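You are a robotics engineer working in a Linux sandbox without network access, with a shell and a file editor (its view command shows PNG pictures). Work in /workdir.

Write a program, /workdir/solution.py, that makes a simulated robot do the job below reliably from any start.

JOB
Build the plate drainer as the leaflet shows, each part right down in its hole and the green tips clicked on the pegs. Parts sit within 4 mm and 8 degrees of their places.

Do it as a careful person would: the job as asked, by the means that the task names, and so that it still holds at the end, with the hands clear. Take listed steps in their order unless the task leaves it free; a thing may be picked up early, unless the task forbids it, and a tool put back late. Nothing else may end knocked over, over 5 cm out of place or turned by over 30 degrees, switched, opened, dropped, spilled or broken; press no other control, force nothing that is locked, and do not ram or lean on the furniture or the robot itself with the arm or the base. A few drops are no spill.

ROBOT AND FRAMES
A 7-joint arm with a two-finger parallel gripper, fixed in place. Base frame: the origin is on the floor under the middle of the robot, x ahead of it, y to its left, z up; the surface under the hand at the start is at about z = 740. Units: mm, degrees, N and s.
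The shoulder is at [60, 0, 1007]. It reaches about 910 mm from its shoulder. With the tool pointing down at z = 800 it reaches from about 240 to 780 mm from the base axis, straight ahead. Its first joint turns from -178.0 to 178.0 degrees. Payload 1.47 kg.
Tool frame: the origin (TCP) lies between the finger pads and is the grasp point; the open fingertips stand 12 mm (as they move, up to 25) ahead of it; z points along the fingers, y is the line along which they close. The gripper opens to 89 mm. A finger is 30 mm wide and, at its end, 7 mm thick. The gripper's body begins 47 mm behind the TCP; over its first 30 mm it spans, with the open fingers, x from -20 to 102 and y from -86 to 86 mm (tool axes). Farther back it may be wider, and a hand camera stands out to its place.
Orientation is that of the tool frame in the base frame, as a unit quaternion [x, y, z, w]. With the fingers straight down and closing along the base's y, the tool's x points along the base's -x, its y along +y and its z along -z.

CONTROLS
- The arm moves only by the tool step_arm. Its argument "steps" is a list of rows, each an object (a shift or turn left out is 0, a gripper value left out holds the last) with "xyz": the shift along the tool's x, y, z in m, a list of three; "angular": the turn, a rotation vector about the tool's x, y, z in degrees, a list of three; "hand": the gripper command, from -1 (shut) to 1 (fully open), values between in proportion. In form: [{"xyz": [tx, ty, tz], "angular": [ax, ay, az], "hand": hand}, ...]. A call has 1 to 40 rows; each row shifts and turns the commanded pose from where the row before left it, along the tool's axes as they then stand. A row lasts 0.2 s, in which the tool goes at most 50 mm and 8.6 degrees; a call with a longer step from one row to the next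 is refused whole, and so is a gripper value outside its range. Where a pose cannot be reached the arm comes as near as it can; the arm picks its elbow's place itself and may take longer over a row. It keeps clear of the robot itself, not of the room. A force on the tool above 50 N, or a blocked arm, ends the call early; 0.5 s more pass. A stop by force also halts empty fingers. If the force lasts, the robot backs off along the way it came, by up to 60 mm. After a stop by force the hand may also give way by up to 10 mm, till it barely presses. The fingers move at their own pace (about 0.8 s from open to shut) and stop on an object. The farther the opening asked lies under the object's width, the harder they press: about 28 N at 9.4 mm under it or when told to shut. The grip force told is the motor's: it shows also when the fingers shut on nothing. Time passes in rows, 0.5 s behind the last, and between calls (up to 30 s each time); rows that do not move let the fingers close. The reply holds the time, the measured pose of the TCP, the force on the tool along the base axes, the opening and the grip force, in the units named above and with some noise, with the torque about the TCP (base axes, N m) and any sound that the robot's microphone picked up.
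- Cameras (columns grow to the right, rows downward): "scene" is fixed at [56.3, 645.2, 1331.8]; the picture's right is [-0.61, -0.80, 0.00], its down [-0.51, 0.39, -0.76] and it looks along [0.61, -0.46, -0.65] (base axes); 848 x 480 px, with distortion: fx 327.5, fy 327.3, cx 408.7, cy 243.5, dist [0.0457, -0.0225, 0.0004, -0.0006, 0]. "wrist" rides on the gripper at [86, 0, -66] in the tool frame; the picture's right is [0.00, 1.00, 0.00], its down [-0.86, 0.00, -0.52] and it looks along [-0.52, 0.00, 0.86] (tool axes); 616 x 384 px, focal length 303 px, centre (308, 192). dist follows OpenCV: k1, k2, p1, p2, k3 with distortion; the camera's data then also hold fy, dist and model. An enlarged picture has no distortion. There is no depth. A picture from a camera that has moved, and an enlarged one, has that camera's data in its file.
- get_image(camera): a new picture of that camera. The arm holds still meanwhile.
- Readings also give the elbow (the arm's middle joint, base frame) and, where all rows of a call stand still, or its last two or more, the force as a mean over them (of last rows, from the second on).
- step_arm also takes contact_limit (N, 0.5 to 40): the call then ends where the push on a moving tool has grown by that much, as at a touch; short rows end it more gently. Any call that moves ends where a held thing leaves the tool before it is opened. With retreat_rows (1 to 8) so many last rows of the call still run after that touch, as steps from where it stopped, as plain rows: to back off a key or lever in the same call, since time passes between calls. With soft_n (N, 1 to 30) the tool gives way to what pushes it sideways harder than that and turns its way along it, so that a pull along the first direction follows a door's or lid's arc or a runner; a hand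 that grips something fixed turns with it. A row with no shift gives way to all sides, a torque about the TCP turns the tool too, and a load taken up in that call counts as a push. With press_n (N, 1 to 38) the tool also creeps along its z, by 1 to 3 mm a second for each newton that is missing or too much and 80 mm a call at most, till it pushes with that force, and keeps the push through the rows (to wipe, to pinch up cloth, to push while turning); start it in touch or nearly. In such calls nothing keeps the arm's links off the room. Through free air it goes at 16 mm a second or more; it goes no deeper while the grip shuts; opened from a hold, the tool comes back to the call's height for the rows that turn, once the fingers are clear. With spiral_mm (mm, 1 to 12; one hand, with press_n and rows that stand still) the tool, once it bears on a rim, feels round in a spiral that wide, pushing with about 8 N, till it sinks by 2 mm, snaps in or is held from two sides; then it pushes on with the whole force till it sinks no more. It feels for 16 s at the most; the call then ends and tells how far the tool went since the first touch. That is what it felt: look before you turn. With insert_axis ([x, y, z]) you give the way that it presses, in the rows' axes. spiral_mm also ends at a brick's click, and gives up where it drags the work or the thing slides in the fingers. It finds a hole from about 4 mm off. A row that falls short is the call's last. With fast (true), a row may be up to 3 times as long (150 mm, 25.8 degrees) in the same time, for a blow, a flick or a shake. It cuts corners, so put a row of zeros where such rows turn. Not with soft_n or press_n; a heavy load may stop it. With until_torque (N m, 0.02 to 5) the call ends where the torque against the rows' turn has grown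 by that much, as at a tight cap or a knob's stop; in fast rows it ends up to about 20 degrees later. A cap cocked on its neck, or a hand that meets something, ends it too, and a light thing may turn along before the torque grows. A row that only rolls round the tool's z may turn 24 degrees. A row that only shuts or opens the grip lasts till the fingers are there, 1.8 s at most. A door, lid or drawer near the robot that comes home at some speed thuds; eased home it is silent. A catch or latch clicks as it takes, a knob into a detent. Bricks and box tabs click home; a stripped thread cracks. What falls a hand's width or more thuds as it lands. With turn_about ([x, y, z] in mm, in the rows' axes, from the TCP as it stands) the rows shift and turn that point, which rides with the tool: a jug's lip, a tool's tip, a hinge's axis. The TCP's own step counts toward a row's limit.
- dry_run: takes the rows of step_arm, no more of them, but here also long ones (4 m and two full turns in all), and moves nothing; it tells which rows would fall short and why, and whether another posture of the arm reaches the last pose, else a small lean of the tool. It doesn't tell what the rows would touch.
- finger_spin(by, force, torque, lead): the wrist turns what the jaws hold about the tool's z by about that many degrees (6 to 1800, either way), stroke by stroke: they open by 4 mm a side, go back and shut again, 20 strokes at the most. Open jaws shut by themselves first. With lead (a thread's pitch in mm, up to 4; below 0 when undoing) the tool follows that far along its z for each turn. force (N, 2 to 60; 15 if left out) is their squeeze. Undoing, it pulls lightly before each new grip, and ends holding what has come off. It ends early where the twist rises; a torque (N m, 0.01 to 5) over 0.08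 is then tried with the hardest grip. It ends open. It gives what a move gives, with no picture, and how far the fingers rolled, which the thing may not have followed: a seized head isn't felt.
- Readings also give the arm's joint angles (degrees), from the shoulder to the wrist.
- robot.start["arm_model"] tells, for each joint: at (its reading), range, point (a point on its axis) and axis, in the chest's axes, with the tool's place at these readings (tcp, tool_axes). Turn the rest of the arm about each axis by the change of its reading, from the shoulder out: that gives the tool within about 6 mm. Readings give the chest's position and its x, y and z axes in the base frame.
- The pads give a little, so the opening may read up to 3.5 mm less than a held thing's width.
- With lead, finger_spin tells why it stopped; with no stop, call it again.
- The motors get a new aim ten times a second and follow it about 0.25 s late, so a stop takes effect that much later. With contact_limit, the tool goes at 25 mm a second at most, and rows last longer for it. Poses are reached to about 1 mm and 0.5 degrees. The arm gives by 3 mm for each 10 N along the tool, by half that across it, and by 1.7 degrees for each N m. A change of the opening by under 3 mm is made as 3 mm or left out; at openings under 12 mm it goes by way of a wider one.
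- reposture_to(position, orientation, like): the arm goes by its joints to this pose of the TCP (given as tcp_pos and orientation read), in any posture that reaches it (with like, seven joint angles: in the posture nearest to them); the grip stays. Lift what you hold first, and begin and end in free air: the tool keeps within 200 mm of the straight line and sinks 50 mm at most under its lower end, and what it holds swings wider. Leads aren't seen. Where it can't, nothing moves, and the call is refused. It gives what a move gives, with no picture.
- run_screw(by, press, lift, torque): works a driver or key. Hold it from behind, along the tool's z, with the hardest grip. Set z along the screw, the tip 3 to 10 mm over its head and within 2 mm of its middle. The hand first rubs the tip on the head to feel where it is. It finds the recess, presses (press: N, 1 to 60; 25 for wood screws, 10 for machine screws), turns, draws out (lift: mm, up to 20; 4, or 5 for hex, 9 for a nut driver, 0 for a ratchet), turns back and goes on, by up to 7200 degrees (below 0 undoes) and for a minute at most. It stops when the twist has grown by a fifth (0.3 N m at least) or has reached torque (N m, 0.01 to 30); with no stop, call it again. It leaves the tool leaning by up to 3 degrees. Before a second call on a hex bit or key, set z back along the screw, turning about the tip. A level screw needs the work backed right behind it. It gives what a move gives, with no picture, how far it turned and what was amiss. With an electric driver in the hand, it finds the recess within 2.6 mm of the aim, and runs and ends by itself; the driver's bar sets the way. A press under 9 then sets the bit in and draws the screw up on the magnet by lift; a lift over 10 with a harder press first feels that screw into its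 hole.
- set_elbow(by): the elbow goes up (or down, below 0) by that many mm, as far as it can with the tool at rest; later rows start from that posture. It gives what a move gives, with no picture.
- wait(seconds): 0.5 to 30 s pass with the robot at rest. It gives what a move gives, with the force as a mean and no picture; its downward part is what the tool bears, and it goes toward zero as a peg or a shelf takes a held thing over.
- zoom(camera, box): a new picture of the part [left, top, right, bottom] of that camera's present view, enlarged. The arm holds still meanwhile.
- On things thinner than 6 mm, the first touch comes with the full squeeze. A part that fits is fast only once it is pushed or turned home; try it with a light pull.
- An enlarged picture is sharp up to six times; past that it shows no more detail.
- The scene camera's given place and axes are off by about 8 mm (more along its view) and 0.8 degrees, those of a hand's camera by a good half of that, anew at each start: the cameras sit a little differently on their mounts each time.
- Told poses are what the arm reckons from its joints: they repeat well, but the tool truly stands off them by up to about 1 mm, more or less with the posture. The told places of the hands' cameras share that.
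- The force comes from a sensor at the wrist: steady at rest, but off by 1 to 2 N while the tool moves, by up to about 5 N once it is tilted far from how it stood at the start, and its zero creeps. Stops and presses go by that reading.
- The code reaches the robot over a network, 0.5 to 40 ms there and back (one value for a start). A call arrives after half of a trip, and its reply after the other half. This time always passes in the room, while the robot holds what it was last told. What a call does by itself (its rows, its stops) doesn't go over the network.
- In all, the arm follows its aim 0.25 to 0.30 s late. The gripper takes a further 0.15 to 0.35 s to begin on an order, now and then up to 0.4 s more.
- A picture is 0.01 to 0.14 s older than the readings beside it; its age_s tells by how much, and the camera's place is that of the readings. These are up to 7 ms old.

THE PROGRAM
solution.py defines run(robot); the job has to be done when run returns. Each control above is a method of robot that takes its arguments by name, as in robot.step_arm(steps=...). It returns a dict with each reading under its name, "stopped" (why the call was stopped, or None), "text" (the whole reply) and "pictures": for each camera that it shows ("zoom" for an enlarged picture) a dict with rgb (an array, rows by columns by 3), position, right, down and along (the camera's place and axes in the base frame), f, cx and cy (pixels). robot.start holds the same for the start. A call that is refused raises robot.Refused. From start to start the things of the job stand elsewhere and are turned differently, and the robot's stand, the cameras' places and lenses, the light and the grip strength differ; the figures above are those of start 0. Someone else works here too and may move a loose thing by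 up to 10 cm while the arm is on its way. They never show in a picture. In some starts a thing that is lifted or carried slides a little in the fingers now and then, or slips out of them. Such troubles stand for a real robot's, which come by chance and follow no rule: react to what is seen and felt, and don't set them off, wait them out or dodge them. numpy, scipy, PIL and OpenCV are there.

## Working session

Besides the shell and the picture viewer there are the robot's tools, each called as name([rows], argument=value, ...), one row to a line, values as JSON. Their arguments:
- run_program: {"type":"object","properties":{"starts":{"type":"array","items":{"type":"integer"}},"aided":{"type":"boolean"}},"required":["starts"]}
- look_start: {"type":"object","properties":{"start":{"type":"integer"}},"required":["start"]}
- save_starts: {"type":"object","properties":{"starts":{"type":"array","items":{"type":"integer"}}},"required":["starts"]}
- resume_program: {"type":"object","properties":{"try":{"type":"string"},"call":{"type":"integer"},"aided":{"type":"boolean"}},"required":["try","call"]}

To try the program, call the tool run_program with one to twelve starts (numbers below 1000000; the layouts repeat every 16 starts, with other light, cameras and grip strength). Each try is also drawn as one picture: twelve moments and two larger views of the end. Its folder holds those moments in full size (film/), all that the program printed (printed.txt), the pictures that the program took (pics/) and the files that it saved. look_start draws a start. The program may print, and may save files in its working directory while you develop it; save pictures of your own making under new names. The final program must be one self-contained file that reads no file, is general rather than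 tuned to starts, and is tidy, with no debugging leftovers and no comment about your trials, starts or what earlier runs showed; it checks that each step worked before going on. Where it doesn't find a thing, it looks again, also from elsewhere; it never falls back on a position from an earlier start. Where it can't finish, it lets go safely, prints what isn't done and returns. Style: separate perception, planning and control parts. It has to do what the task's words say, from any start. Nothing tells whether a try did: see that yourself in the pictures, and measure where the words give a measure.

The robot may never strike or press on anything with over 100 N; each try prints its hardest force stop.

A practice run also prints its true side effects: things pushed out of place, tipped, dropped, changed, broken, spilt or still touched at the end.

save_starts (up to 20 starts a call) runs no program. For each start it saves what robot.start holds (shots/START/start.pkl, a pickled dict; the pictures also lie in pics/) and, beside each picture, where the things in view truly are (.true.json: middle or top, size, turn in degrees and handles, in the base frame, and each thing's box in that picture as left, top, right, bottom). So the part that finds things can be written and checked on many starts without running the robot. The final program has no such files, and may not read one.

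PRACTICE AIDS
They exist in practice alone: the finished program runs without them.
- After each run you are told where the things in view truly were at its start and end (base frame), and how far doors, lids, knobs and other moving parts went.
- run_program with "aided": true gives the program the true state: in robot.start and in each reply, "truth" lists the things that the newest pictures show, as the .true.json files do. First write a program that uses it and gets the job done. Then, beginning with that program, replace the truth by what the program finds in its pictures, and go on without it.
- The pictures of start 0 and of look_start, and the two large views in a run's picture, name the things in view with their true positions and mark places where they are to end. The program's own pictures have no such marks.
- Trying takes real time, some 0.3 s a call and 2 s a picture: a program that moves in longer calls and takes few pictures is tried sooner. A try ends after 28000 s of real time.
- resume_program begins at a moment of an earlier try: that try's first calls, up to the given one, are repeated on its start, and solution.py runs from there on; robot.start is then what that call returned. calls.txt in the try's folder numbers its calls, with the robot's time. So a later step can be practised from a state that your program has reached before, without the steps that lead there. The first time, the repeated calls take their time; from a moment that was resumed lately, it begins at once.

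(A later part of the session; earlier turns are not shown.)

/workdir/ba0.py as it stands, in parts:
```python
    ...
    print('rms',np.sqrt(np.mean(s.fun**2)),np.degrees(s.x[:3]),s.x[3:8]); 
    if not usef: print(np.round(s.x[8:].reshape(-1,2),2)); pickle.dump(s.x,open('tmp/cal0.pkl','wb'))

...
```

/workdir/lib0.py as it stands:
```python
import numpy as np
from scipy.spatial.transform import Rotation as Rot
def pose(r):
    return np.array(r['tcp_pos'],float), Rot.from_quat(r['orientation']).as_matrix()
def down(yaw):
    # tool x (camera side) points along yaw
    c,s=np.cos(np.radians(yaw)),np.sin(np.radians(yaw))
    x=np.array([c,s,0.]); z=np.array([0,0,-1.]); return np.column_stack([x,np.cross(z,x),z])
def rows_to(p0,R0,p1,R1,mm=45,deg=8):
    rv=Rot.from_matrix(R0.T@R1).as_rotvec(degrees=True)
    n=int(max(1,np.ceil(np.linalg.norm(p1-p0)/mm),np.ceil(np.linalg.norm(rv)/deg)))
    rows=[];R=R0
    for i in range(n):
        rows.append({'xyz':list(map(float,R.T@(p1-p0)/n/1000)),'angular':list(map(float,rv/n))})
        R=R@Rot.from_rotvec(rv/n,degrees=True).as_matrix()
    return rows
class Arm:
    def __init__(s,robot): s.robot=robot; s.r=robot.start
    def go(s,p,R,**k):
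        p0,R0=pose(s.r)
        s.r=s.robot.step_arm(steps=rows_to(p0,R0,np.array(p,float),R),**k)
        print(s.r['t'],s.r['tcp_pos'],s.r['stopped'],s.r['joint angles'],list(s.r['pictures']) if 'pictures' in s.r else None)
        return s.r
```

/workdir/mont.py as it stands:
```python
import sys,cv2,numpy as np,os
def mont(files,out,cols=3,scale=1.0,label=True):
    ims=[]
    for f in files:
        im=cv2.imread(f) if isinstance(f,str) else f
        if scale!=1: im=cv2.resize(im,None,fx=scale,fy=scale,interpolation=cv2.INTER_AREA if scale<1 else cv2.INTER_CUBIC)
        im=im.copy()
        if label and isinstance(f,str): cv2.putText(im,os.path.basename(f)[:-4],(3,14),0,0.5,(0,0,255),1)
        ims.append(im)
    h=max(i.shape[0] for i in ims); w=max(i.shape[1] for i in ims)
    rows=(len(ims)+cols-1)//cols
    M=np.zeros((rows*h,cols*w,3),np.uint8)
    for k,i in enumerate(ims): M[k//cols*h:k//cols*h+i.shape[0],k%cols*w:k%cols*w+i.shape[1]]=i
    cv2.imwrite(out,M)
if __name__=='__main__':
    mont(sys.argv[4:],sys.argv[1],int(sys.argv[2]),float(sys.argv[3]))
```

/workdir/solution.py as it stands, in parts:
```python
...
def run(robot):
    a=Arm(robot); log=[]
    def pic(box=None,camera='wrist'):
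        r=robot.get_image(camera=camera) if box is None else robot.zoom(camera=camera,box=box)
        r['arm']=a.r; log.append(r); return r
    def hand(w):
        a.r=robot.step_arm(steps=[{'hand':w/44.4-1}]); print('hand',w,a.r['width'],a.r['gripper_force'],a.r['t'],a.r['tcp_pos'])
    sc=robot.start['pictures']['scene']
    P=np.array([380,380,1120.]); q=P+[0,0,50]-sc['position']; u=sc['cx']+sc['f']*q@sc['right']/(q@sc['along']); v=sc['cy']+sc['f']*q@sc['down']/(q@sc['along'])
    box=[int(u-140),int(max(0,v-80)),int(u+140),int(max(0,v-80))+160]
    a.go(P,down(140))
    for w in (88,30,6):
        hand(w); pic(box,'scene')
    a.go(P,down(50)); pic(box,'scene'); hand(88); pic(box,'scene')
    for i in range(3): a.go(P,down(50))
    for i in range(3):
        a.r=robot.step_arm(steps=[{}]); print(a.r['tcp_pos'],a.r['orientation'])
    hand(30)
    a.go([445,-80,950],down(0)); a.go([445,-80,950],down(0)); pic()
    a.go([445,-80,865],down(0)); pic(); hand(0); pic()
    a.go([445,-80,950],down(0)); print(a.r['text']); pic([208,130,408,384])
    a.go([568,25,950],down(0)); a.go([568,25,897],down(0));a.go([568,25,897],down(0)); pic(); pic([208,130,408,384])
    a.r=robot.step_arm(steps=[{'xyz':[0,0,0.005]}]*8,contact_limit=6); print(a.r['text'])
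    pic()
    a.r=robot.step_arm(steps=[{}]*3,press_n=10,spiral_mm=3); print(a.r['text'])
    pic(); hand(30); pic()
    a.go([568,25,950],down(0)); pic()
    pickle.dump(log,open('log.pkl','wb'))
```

```bash
cd /workdir; head -12 runs/004_start0/printed.txt; P=runs/004_start0/pics; ls $P | grep png | tr '\n' ' '; python3 mont.py tmp/m.png 2 1 $(ls $P/*zoom.png | head -5);  python3 mont.py tmp/m2.png 3 1 $(ls $P/*.png | tail -10 | head -9)
```

```text
2.0 [380.3, 380.1, 1119.8] None [86.5, 6.4, -39.7, 85.8, 3.9, 89.4, -93.0] []
hand 88 88.8 0.1 2.8 [379.6, 380.4, 1120.2]
hand 30 30.0 0.1 4.2 [379.6, 380.4, 1120.1]
hand 6 6.0 0.1 5.7 [379.6, 380.3, 1120.1]
8.8 [379.9, 380.3, 1119.8] None [93.1, 7.1, -47.2, 85.8, 5.3, 89.5, -3.6] []
hand 88 88.0 0.0 10.6 [379.9, 380.3, 1119.8]
11.4 [379.9, 380.3, 1119.8] None [93.0, 7.1, -47.1, 85.8, 5.3, 89.5, -3.7] []
12.2 [379.8, 378.9, 1120.9] None [93.3, 6.2, -47.0, 86.6, 4.7, 88.8, -3.9] []
13.0 [380.7, 379.8, 1119.6] None [93.1, 7.1, -47.0, 85.9, 4.8, 89.4, -4.0] []
[380.6, 379.8, 1119.9] [0.905, 0.425, 0.001, 0.003]
[380.5, 379.8, 1119.9] [0.905, 0.425, 0.001, 0.003]
[380.6, 379.8, 1119.9] [0.905, 0.425, 0.001, 0.003]
000_scene.png 000_wrist.png 003_zoom.png 005_zoom.png 008_zoom.png 010_zoom.png 012_zoom.png 025_wrist.png 027_wrist.png 029_wrist.png 031_zoom.png 036_wrist.png 037_zoom.png 039_wrist.png 042_wrist.png 044_wrist.png 046_wrist.png 
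```

View /workdir/tmp/m.png

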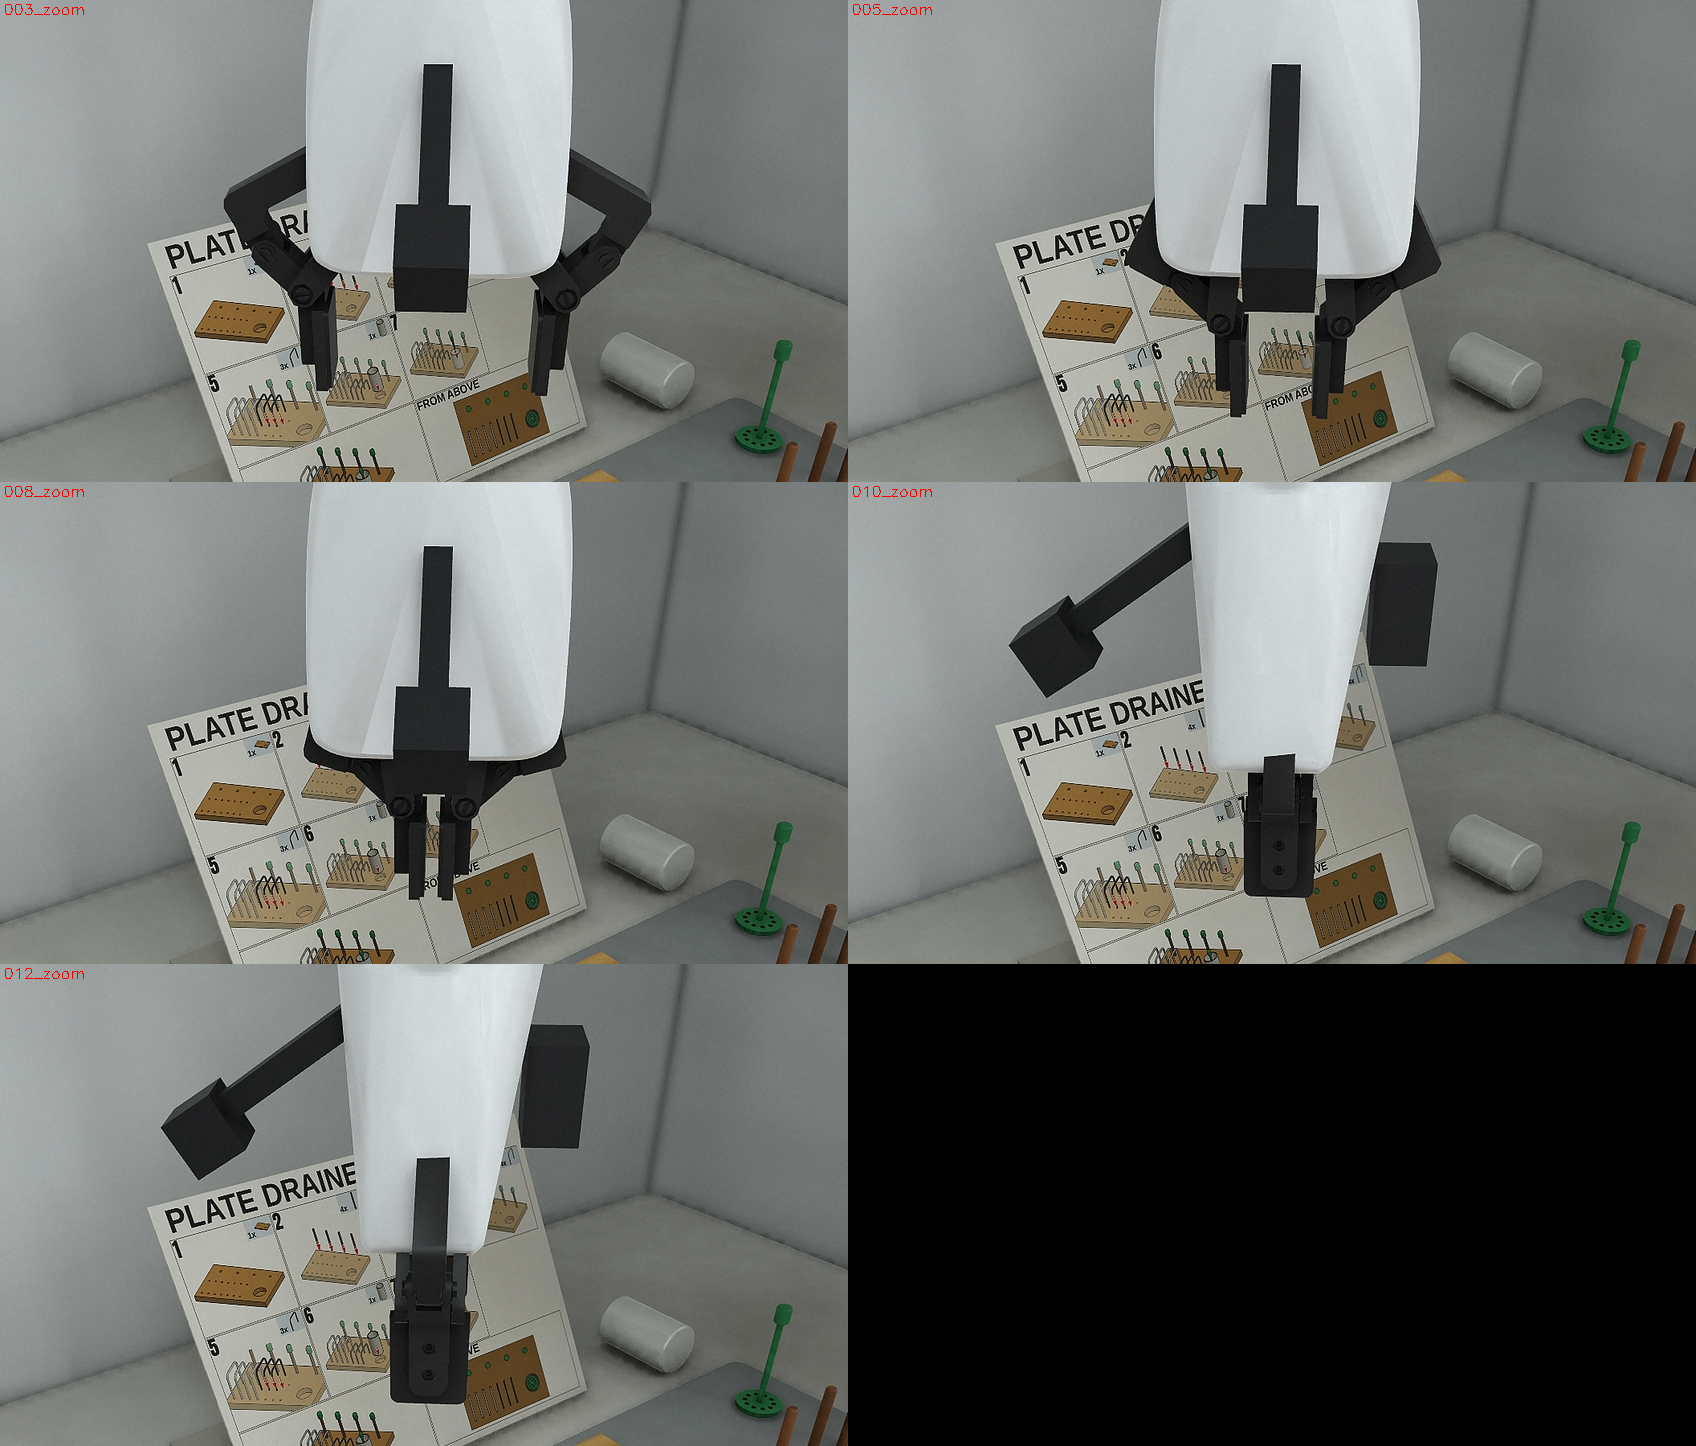

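View /workdir/tmp/m2.png

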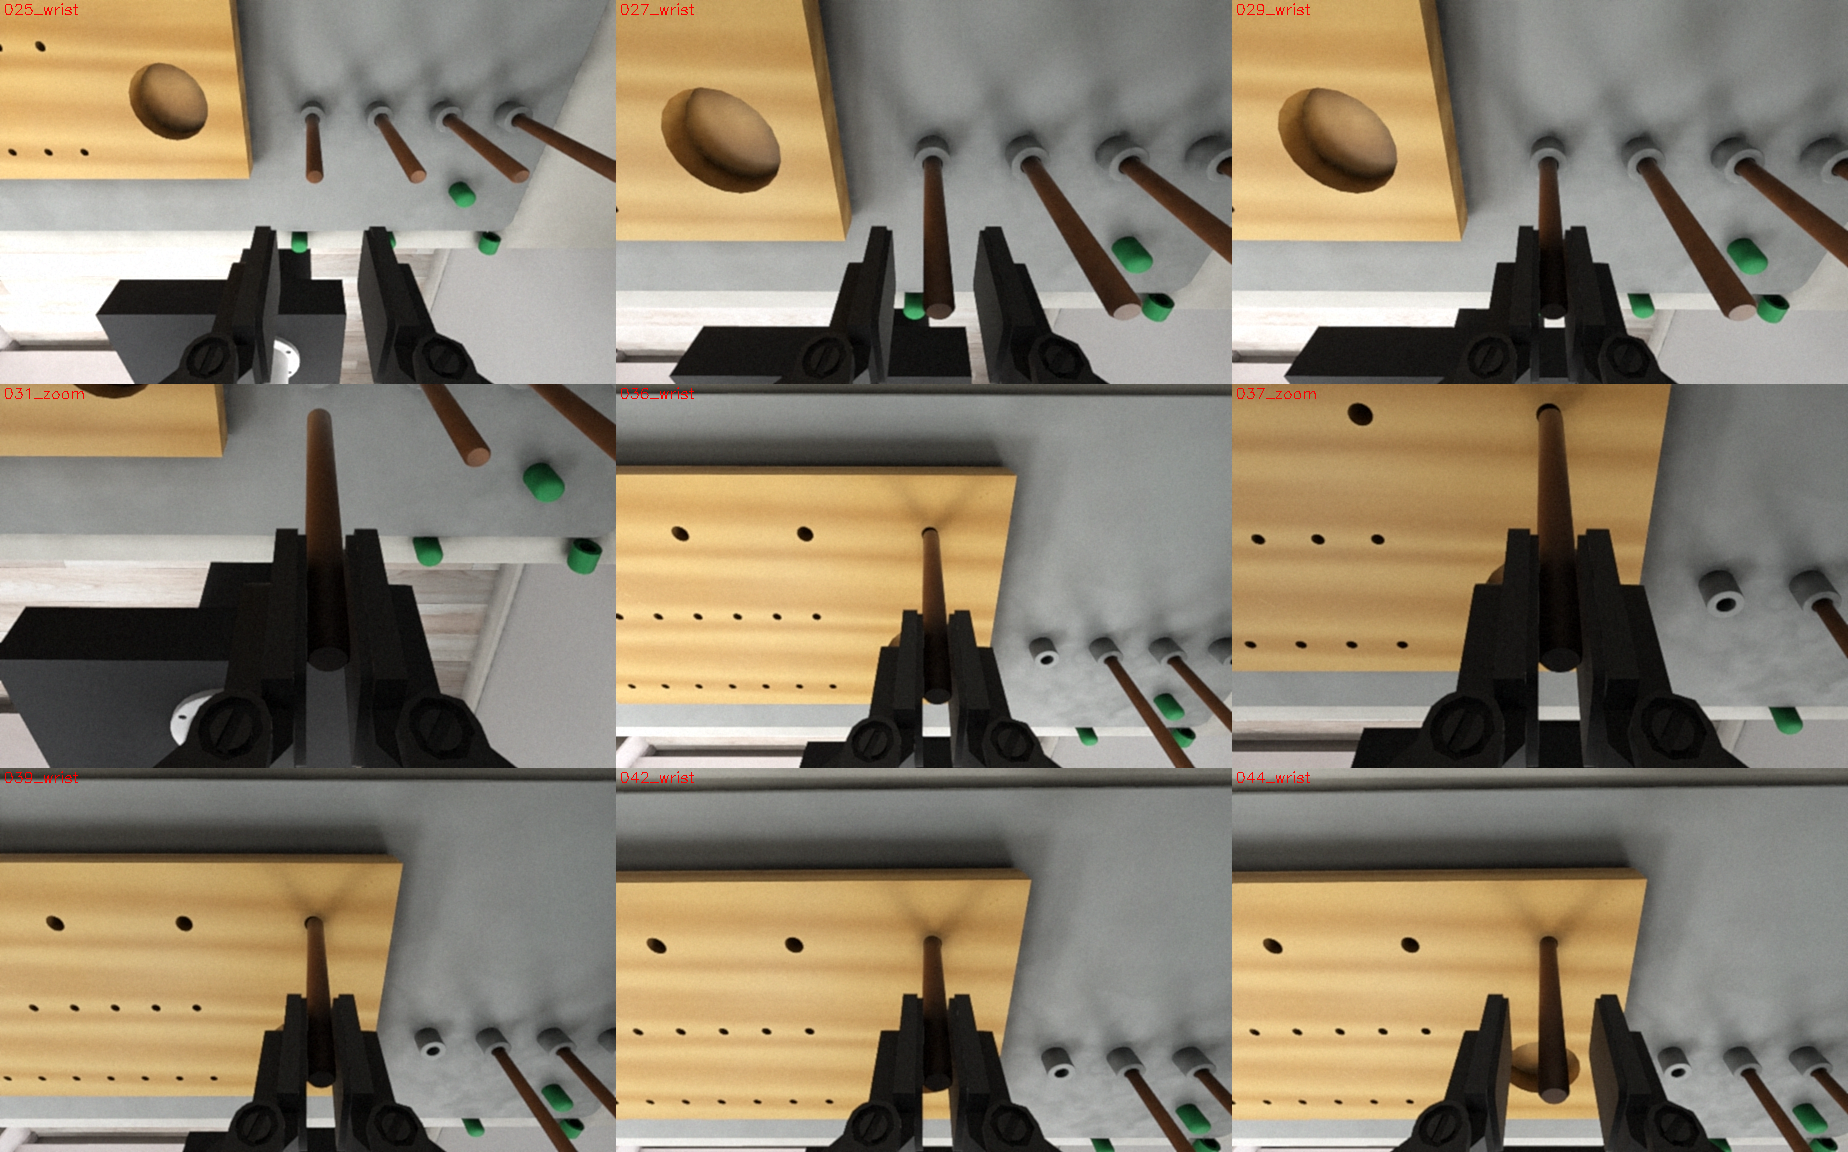

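```bash
cd /workdir
cat lib0.py > solution.py; cat >> solution.py <<'EOF'
def run(robot):
    r=robot.start; cp,cR=pose(r); rng=np.random.default_rng(0)
    def go(p,R,tag='',mm=45,extra=0,**k):
        nonlocal cp,cR,r
        r=robot.step_arm(steps=rows_to(cp,cR,np.array(p,float),R,mm)+[{}]*extra,**k); d=np.array(p)-cp; cp,cR=np.array(p,float),R
        p1,R1=pose(r)
        print(tag,np.round(d,1),'err',np.round(p1-cp,1),np.round(Rot.from_matrix(R1@cR.T).as_rotvec(degrees=True),2),r['joint angles'],r['t'])
    P=np.array([500,140,950.]);R=down(60)
    go(P,R); go(P,R,'still'); go(P,R,'still',extra=4)
    for i in range(5): go(cp+[0.3,0,0],R)
    for i in range(5): go(cp+[0,-0.3,0],R)
    for i in range(4): go(cp+rng.normal(0,.7,3),R)
    for i in range(4): go(cp+[0,0,-5],R)
    go(cp+[0,0,50],R); go(cp,R,'still')
    go(cp+[0,0,-50],R,'slow',mm=5); go(cp,R,'still')
    go(cp+[0,0,50],R,extra=3)
    go(cp+[0,0,-20],R,'cl',contact_limit=5); go(cp+[0,0,-20],R,'cl',contact_limit=5)
    for i in range(4): go(P+rng.normal(0,30,3),R); go(cp,R,'still')
EOF
```

```text
(no output)
```

run_program(starts=[0])

```text
start 0: the program ran to its end; ended at 38 s after 36 calls; force stops 0; side effects: none; picture: runs/005_start0/film.png
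truly, at the start (base frame, mm): tall plate hoop middle [490.0, 558.0, 804.0], turned -90.0 degrees; tall plate hoop middle [490.0, 492.0, 804.0], turned -90.0 degrees; tall plate hoop middle [490.0, 459.0, 804.0], turned -90.0 degrees; tall plate hoop middle [490.0, 393.0, 804.0], turned -90.0 degrees; low saucer hoop middle [490.0, 522.0, 788.0], turned -90.0 degrees; low saucer hoop middle [490.0, 423.0, 788.0], turned -90.0 degrees; low saucer hoop middle [490.0, 357.0, 788.0], turned -90.0 degrees; glass peg middle [445.0, -80.0, 807.0], turned -90.0 degrees; glass peg middle [445.0, -136.0, 807.0], turned -90.0 degrees; glass peg middle [445.0, -192.0, 807.0], turned -90.0 degrees; glass peg middle [445.0, -248.0, 807.0], turned -90.0 degrees; cutlery pot middle [726.0, -227.0, 768.0], turned 90.0 degrees; pot drain insert middle [565.0, -230.0, 809.0], turned 33.0 degrees; peg tip middle [302.0, -67.0, 751.0], turned -9.0 degrees; peg tip middle [304.0, -163.0, 751.0], turned 109.0 degrees; peg tip middle [368.0, -226.0, 761.0], turned 91.0 degrees
truly, at the end (base frame, mm): tall plate hoop middle [490.0, 558.0, 804.0], turned -90.0 degrees; tall plate hoop middle [490.0, 492.0, 804.0], turned -90.0 degrees; tall plate hoop middle [490.0, 459.0, 804.0], turned -90.0 degrees; tall plate hoop middle [490.0, 393.0, 804.0], turned -90.0 degrees; low saucer hoop middle [490.0, 522.0, 788.0], turned -90.0 degrees; low saucer hoop middle [490.0, 423.0, 788.0], turned -90.0 degrees; low saucer hoop middle [490.0, 357.0, 788.0], turned -90.0 degrees; glass peg middle [445.0, -80.0, 807.0], turned -90.0 degrees; glass peg middle [445.0, -136.0, 807.0], turned -90.0 degrees; glass peg middle [445.0, -192.0, 807.0], turned -90.0 degrees; glass peg middle [445.0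, -248.0, 807.0], turned -90.0 degrees; cutlery pot middle [726.0, -227.0, 768.0], turned 90.0 degrees; pot drain insert middle [565.0, -230.0, 809.0], turned 33.0 degrees; peg tip middle [302.0, -67.0, 751.0], turned -9.0 degrees; peg tip middle [304.0, -163.0, 751.0], turned 109.0 degrees; peg tip middle [368.0, -226.0, 761.0], turned 91.0 degrees
14.2
 [ 0.1 -0.1  0.4] err [ 0.  -0.3 -0.4] [ 0.16 -0.04  0.  ] [66.3, -0.5, -48.9, 120.2, -0.3, 60.0, -42.4] 14.9
 [ 0.1 -0.4  0.3] err [-0.1 -0.   0.4] [ 0.16 -0.04  0.  ] [66.3, -0.6, -48.9, 120.1, -0.4, 60.2, -42.3] 15.7
 [ 0.9  0.7 -0.5] err [ 0.5 -0.9 -0.1] [ 0.16 -0.04 -0.1 ] [66.2, -0.1, -48.9, 119.9, 0.0, 60.1, -42.7] 16.5
 [-0.9 -0.4  0. ] err [ 0.  -0.2  0.1] [ 0.16 -0.04  0.  ] [66.3, -0.5, -48.8, 120.2, -0.3, 60.0, -42.4] 17.3
 [ 0.  0. -5.] err [ 0.3 -0.4 -0.1] [ 0.16 -0.04 -0.1 ] [66.1, 0.0, -48.8, 120.6, 0.1, 59.3, -42.7] 18.1
 [ 0.  0. -5.] err [ 0.5 -0.2  0.3] [ 0.16 -0.04 -0.1 ] [66.0, 0.5, -48.8, 121.1, 0.6, 58.5, -43.1] 18.9
 [ 0.  0. -5.] err [-0.1 -1.   0.1] [ 0.16 -0.04  0.  ] [65.8, 0.9, -48.8, 121.7, 0.8, 57.7, -43.3] 19.7
 [ 0.  0. -5.] err [ 0.2 -0.7 -0.2] [ 0.16 -0.04  0.  ] [65.7, 1.5, -48.7, 122.2, 1.4, 56.8, -43.7] 20.5
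 [ 0.  0. 50.] err [-0.1 -0.1 -0.3] [ 0.16 -0.04  0.  ] [65.3, -2.7, -47.2, 116.9, -2.1, 64.8, -41.0] 21.5
still [0. 0. 0.] err [ 0.3 -0.4  0.2] [ 0.16 -0.04  0.  ] [65.3, -2.6, -47.3, 116.7, -2.0, 65.0, -41.0] 22.3
slow [  0.   0. -50.] err [ 0.  -1.  -0.3] [ 0.16 -0.04  0.  ] [64.0, 1.4, -47.1, 122.2, 1.3, 56.8, -43.7] 24.9
still [0. 0. 0.] err [ 0.  -0.9 -0. ] [ 0.16 -0.04  0.  ] [64.1, 1.3, -47.1, 122.2, 1.2, 56.8, -43.6] 25.7
 [ 0.  0. 50.] err [ 0.  -0.6  0.1] [ 0.16 -0.04  0.  ] [63.7, -2.6, -45.7, 116.8, -2.0, 65.0, -41.1] 27.3
cl [  0.   0. -20.] err [ 0.  -0.4 -0. ] [ 0.16 -0.04  0.  ] [63.3, -1.2, -45.7, 119.1, -0.9, 61.7, -42.0] 28.8
cl [  0.   0. -20.] err [ 0.4 -0.6 -0. ] [ 0.16 -0.04 -0.1 ] [62.7, 0.5, -45.6, 121.1, 0.5, 58.5, -43.0] 30.2
 [-71.4  -4.8 -27.6] err [-0.1  0.2  0.5] [ 0.11 -0.2   0.  ] [61.5, -14.2, -40.2, 137.7, -11.3, 53.5, -31.2] 31.2
still [0. 0. 0.] err [ 0.6  0.2 -0.4] [ 0.16 -0.04  0.  ] [61.5, -13.9, -40.4, 137.6, -11.0, 53.5, -31.4] 32.1
 [47.8 -9.8 27.9] err [-0.3 -1.2  0.2] [ 0.1   0.06 -0.1 ] [61.4, -6.6, -43.9, 126.7, -5.3, 58.1, -39.4] 33.1
still [0. 0. 0.] err [ 0.5 -0.4 -0. ] [ 0.16 -0.04  0.  ] [61.4, -6.6, -43.8, 126.7, -5.3, 58.1, -39.4] 33.9
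 [34.3 47.6  5.6] err [-0.  -0.3  0.1] [ 0.   0.  -0.1] [62.1, 5.2, -42.6, 115.9, 4.0, 60.3, -42.2] 34.9
still [0. 0. 0.] err [ 0.2 -0.4 -0.3] [ 0.16 -0.04  0.  ] [62.1, 5.2, -42.6, 116.0, 4.1, 60.2, -42.3] 35.7
 [ 28.6 -51.2  14.4] err [ 0.4  0.2 -0.3] [0.1  0.06 0.  ] [56.6, 7.4, -44.6, 111.6, 6.0, 63.2, -50.5] 36.7
still [0. 0. 0.] err [ 0.5 -0.1 -0.1] [ 0.16 -0.04  0.  ] [56.6, 7.4, -44.6, 111.6, 5.9, 63.1, -50.4] 37.5
```

```bash
cd /workdir; cat runs/005_start0/printed.txt | head -24
```

```text
 [ 61.4  28.8 -79.2] err [-0.6 -0.3  0. ] [ 0.16 -0.04  0.  ] [66.6, -1.0, -48.7, 120.6, -0.8, 59.9, -41.8] 3.8
still [0. 0. 0.] err [-0.7 -0.2  0.1] [ 0.16 -0.04  0.  ] [66.6, -1.0, -48.7, 120.6, -0.8, 60.0, -41.8] 4.6
still [0. 0. 0.] err [-0.7 -0.2  0.1] [ 0.16 -0.04  0.  ] [66.6, -1.0, -48.7, 120.6, -0.8, 60.0, -41.8] 6.2
 [0.3 0.  0. ] err [-1.  -0.2  0.1] [ 0.16 -0.04  0.  ] [66.6, -1.0, -48.7, 120.6, -0.8, 60.0, -41.8] 7.0
 [0.3 0.  0. ] err [ 0.2 -0.3 -0.1] [ 0.16 -0.04  0.  ] [66.5, -0.5, -48.8, 120.3, -0.4, 60.0, -42.1] 7.8
 [0.3 0.  0. ] err [-0.1 -0.1  0.1] [ 0.16 -0.04  0.  ] [66.5, -0.6, -48.8, 120.3, -0.4, 60.0, -42.0] 8.6
 [0.3 0.  0. ] err [-0.4 -0.1  0. ] [ 0.16 -0.04  0.  ] [66.5, -0.6, -48.8, 120.3, -0.4, 60.0, -42.0] 9.4
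 [0.3 0.  0. ] err [-0.7 -0.1  0. ] [ 0.16 -0.04  0.  ] [66.5, -0.6, -48.8, 120.3, -0.4, 60.0, -42.1] 10.2
 [ 0.  -0.3  0. ] err [-0.  -0.7  0. ] [ 0.16 -0.04 -0.1 ] [66.4, -0.4, -48.9, 120.2, -0.3, 60.0, -42.3] 11.0
 [ 0.  -0.3  0. ] err [-0.  -0.2  0.1] [ 0.16 -0.04  0.  ] [66.4, -0.4, -48.8, 120.2, -0.3, 60.0, -42.3] 11.8
 [ 0.  -0.3  0. ] err [-0.   0.1  0.1] [ 0.16 -0.04  0.  ] [66.4, -0.4, -48.8, 120.2, -0.3, 60.0, -42.3] 12.6
 [ 0.  -0.3  0. ] err [-0.   0.4  0. ] [ 0.16 -0.04  0.  ] [66.4, -0.4, -48.8, 120.2, -0.3, 60.0, -42.3] 13.4
 [ 0.  -0.3  0. ] err [ 0.1 -0.6  0. ] [ 0.16 -0.04 -0.1 ] [66.3, -0.5, -48.9, 120.2, -0.3, 60.0, -42.4] 14.2
 [ 0.1 -0.1  0.4] err [ 0.  -0.3 -0.4] [ 0.16 -0.04  0.  ] [66.3, -0.5, -48.9, 120.2, -0.3, 60.0, -42.4] 14.9
 [ 0.1 -0.4  0.3] err [-0.1 -0.   0.4] [ 0.16 -0.04  0.  ] [66.3, -0.6, -48.9, 120.1, -0.4, 60.2, -42.3] 15.7
 [ 0.9  0.7 -0.5] err [ 0.5 -0.9 -0.1] [ 0.16 -0.04 -0.1 ] [66.2, -0.1, -48.9, 119.9, 0.0, 60.1, -42.7] 16.5
 [-0.9 -0.4  0. ] err [ 0.  -0.2  0.1] [ 0.16 -0.04  0.  ] [66.3, -0.5, -48.8, 120.2, -0.3, 60.0, -42.4] 17.3
 [ 0.  0. -5.] err [ 0.3 -0.4 -0.1] [ 0.16 -0.04 -0.1 ] [66.1, 0.0, -48.8, 120.6, 0.1, 59.3, -42.7] 18.1
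 [ 0.  0. -5.] err [ 0.5 -0.2  0.3] [ 0.16 -0.04 -0.1 ] [66.0, 0.5, -48.8, 121.1, 0.6, 58.5, -43.1] 18.9
 [ 0.  0. -5.] err [-0.1 -1.   0.1] [ 0.16 -0.04  0.  ] [65.8, 0.9, -48.8, 121.7, 0.8, 57.7, -43.3] 19.7
 [ 0.  0. -5.] err [ 0.2 -0.7 -0.2] [ 0.16 -0.04  0.  ] [65.7, 1.5, -48.7, 122.2, 1.4, 56.8, -43.7] 20.5
 [ 0.  0. 50.] err [-0.1 -0.1 -0.3] [ 0.16 -0.04  0.  ] [65.3, -2.7, -47.2, 116.9, -2.1, 64.8, -41.0] 21.5
still [0. 0. 0.] err [ 0.3 -0.4  0.2] [ 0.16 -0.04  0.  ] [65.3, -2.6, -47.3, 116.7, -2.0, 65.0, -41.0] 22.3
slow [  0.   0. -50.] err [ 0.  -1.  -0.3] [ 0.16 -0.04  0.  ] [64.0, 1.4, -47.1, 122.2, 1.3, 56.8, -43.7] 24.9
```

```bash
cd /workdir
cat > meas.py <<'EOF'
import pickle,numpy as np,cv2
from scipy.spatial.transform import Rotation as Rot
x=pickle.load(open('tmp/cal0.pkl','rb')); dR=Rot.from_rotvec(x[:3]).as_matrix(); dt=x[3:6]
def cam(p):
    R=np.column_stack([p['right'],p['down'],p['along']]); U,_,V=np.linalg.svd(R); R=U@V
    return np.array(p['position'])+R@dt,R@dR
def proj(p,P):
    c,R=cam(p); q=(np.asarray(P,float)-c)@R
    return q[...,:2]/q[...,2:]*p['f']+[p['cx']-.5,p['cy']-.5]
def ortho(p,o,a,b,ra,rb,res,grid=10):
    A,B=np.meshgrid(np.arange(*ra,res),np.arange(*rb,res))
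    uv=proj(p,np.array(o)+A[...,None]*np.array(a)+B[...,None]*np.array(b)).astype(np.float32)
    im=cv2.remap(p['rgb'],uv[...,0],uv[...,1],cv2.INTER_CUBIC)[:,:,::-1].copy(); ov=im.copy()
    for v in range(int(np.ceil(ra[0]/grid))*grid,int(ra[1]),grid):
        k=int(round((v-ra[0])/res)); cv2.line(ov,(k,0),(k,im.shape[0]),(255,0,0),1); cv2.putText(im,str(v),(k+1,10),0,.33,(0,0,255),1)
    for v in range(int(np.ceil(rb[0]/grid))*grid,int(rb[1]),grid):
        k=int(round((v-rb[0])/res)); cv2.line(ov,(0,k),(im.shape[1],k),(255,0,0),1); cv2.putText(im,str(v),(0,k-1),0,.33,(0,0,255),1)
    return cv2.addWeighted(im,.75,ov,.25,0)
def load(f): return [(list(r['pictures'].values())[0],r.get('arm')) for r in pickle.load(open(f,'rb'))]
EOF
python3 - <<'EOF'
from meas import *
for p,a in load('runs/004_start0/log.pkl')[5:]:
    Rt=Rot.from_quat(a['orientation']).as_matrix(); R=np.column_stack([p['right'],p['down'],p['along']])
    print(np.round(Rt.T@(p['position']-np.array(a['tcp_pos'])),2),np.round((Rt.T@R)[:,2],4),np.round((Rt.T@R)[:,0],4),p['age_s'])
EOF
cat lib0.py > solution.py; cat >> solution.py <<'EOF'
import pickle
def cam_pose(target,dist,yaw,pitch):
    R=down(yaw)@Rot.from_rotvec([0,pitch,0],degrees=True).as_matrix()
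    along=R@np.array([-0.5185,0,0.8551])
    return np.array(target)-dist*along-R@np.array([86,0,-66.]),R
def run(robot):
    a=Arm(robot); log=[]
    def pic(z=1):
        r=robot.get_image(camera='wrist') if z==1 else robot.zoom(camera='wrist',box=[308-308/z,192-192/z,308+308/z,192+192/z])
        r['arm']=a.r; log.append(r); return r
    a.go(*cam_pose([490,140,776],480,100,25)); pic()
    a.go(*cam_pose([490,450,776],400,90,10)); pic()
    a.go(*cam_pose([490,556,810],330,90,-20)); a.go(*cam_pose([490,556,810],300,90,-25)); pic(2)
    a.go(*cam_pose([490,140,776],400,45,20))
    a.go(*cam_pose([460,28,776],260,0,25)); pic(2.5); 
    a.go(*cam_pose([450,-180,760],450,0,20)); pic()
    a.go(*cam_pose([368,-226,761],260,-90,-25)); pic(6)
    a.go(*cam_pose([565,-230,810],300,-90,-25)); pic(1.5); pic(4)
    a.go(*cam_pose([445,-248,865],200,-90,-25)); pic(6)
    a.go(*cam_pose([445,-248,765],290,-90,-25)); pic(6)
    a.go(*cam_pose([290,-270,750],260,0,-15)); pic(5)
    pickle.dump(log,open('log.pkl','wb'))
EOF
```

```text
[ 86.87  -0.71 -66.76] [-0.5164 -0.001   0.8562] [-3.e-04  1.e+00  1.e-03] 0.033
[ 86.6   -0.81 -67.32] [-5.147e-01  5.000e-04  8.574e-01] [-3.e-04  1.e+00 -8.e-04] 0.035
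[ 86.57  -0.76 -66.97] [-5.167e-01  3.000e-04  8.561e-01] [-3.e-04  1.e+00 -5.e-04] 0.035
[ 86.87  -0.66 -67.07] [-5.167e-01 -8.000e-04  8.561e-01] [-1.1e-03  1.0e+00  2.0e-04] 0.037
[ 86.83  -0.43 -66.83] [-5.168e-01  5.000e-04  8.561e-01] [ 7.e-04  1.e+00 -1.e-04] 0.044
[ 86.83  -0.43 -66.83] [-5.168e-01  5.000e-04  8.561e-01] [ 7.e-04  1.e+00 -1.e-04] 0.027
[ 86.9   -0.7  -66.89] [-5.176e-01  3.000e-04  8.555e-01] [9.e-04 1.e+00 3.e-04] 0.042
[ 86.8   -0.6  -66.78] [-5.17e-01 -1.00e-04  8.56e-01] [-1.2e-03  1.0e+00 -6.0e-04] 0.043
[ 86.8   -0.75 -66.78] [-5.173e-01  8.000e-04  8.558e-01] [ 9.e-04  1.e+00 -3.e-04] 0.04
[ 86.58  -1.13 -66.97] [-0.516   0.0009  0.8565] [ 1.3e-03  1.0e+00 -4.0e-04] 0.042
```

run_program(starts=[0])

```text
start 0: the program ran to its end; ended at 29 s after 23 calls; force stops 0; side effects: none; picture: runs/006_start0/film.png
truly, at the start (base frame, mm): tall plate hoop middle [490.0, 558.0, 804.0], turned -90.0 degrees; tall plate hoop middle [490.0, 492.0, 804.0], turned -90.0 degrees; tall plate hoop middle [490.0, 459.0, 804.0], turned -90.0 degrees; tall plate hoop middle [490.0, 393.0, 804.0], turned -90.0 degrees; low saucer hoop middle [490.0, 522.0, 788.0], turned -90.0 degrees; low saucer hoop middle [490.0, 423.0, 788.0], turned -90.0 degrees; low saucer hoop middle [490.0, 357.0, 788.0], turned -90.0 degrees; glass peg middle [445.0, -80.0, 807.0], turned -90.0 degrees; glass peg middle [445.0, -136.0, 807.0], turned -90.0 degrees; glass peg middle [445.0, -192.0, 807.0], turned -90.0 degrees; glass peg middle [445.0, -248.0, 807.0], turned -90.0 degrees; cutlery pot middle [726.0, -227.0, 768.0], turned 90.0 degrees; pot drain insert middle [565.0, -230.0, 809.0], turned 33.0 degrees; peg tip middle [302.0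, -67.0, 751.0], turned -9.0 degrees; peg tip middle [304.0, -163.0, 751.0], turned 109.0 degrees; peg tip middle [368.0, -226.0, 761.0], turned 91.0 degrees
truly, at the end (base frame, mm): tall plate hoop middle [490.0, 558.0, 804.0], turned -90.0 degrees; tall plate hoop middle [490.0, 492.0, 804.0], turned -90.0 degrees; tall plate hoop middle [490.0, 459.0, 804.0], turned -90.0 degrees; tall plate hoop middle [490.0, 393.0, 804.0], turned -90.0 degrees; low saucer hoop middle [490.0, 522.0, 788.0], turned -90.0 degrees; low saucer hoop middle [490.0, 423.0, 788.0], turned -90.0 degrees; low saucer hoop middle [490.0, 357.0, 788.0], turned -90.0 degrees; glass peg middle [445.0, -80.0, 807.0], turned -90.0 degrees; glass peg middle [445.0, -136.0, 807.0], turned -90.0 degrees; glass peg middle [445.0, -192.0, 807.0], turned -90.0 degrees; glass peg middle [445.0, -248.0, 807.0], turned -90.0 degrees; cutlery pot middle [726.0, -227.0, 768.0], turned 90.0 degrees; pot drain insert middle [565.0, -230.0, 809.0], turned 33.0 degrees; peg tip middle [302.0, -67.0, 751.0], turned -9.0 degrees; peg tip middle [304.0, -163.0, 751.0], turned 109.0 degrees; peg tip middle [368.0, -226.0, 761.0], turned 91.0 degrees
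2.8 [489.4, 141.3, 1156.5] None [78.2, -11.6, -64.8, 94.3, 14.4, 89.2, -86.1] []
5.3 [489.7, 522.1, 1070.4] None [64.6, 47.5, -44.3, 39.6, 39.3, 94.2, -51.6] []
6.4 [487.9, 531.4, 1064.7] None [56.6, 52.0, -29.1, 27.0, 29.2, 97.4, -45.7] []
7.2 [488.0, 531.6, 1064.2] None [55.0, 54.5, -28.7, 22.1, 29.9, 99.5, -44.8] []
10.8 [503.9, 154.4, 1076.2] None [60.9, -20.9, -39.5, 121.1, -6.0, 56.9, -21.5] []
12.8 [437.3, 28.3, 939.0] None [27.7, -34.2, -24.9, 158.8, -30.7, 31.0, 27.2] []
15.0 [478.5, -179.8, 1110.1] None [32.6, -30.7, -46.5, 118.3, -19.1, 64.2, -8.1] []
18.2 [367.2, -335.4, 881.5] None [-2.3, 34.5, -63.5, 104.7, 39.7, 87.8, 10.3] []
21.1 [565.5, -371.0, 954.0] None [-43.2, 63.5, -4.5, 21.5, 23.0, 111.9, 49.6] []
23.6 [444.4, -311.7, 952.7] None [-40.0, 20.3, -8.4, 92.7, 18.9, 86.9, 37.5] []
25.4 [445.7, -382.2, 903.7] None [-44.6, 34.0, -9.5, 80.1, 19.9, 87.5, 31.8] []
29.2 [377.6, -270.9, 887.0] None [-35.7, 5.0, -0.3, 123.4, -9.7, 64.2, -30.6] []
```

```bash
cd /workdir; python3 - <<'EOF'
from meas import *
from mont import mont
L=[p for p,a in load('runs/006_start0/log.pkl')]
X,Y,Z=np.eye(3)
ims=[ortho(L[0],[490,140,776],Y,X,(-190,190),(-130,130),.5,20),
ortho(L[1],[490,140,762],Y,X,(170,550),(-200,140),.65,20),
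ortho(L[2],[490,561,750],X,-Z+[0,-.07,0],(-60,60),(-120,10),.25),
ortho(L[3],[490,140,776],Y,X,(-160,-60),(-80,20),.2),
ortho(L[4],[490,140,750],Y,X,(-480,-160),(-240,160),.8,20),
ortho(L[5],[368,-226,750],X,-Z,(-20,20),(-30,10),.08,5)]
mont(ims,'tmp/m.png',3)
mont([L[i]['rgb'][:,:,::-1] for i in (5,6,7,8,9,10)],'tmp/m2.png',3)
EOF
```

```text
(no output)
```

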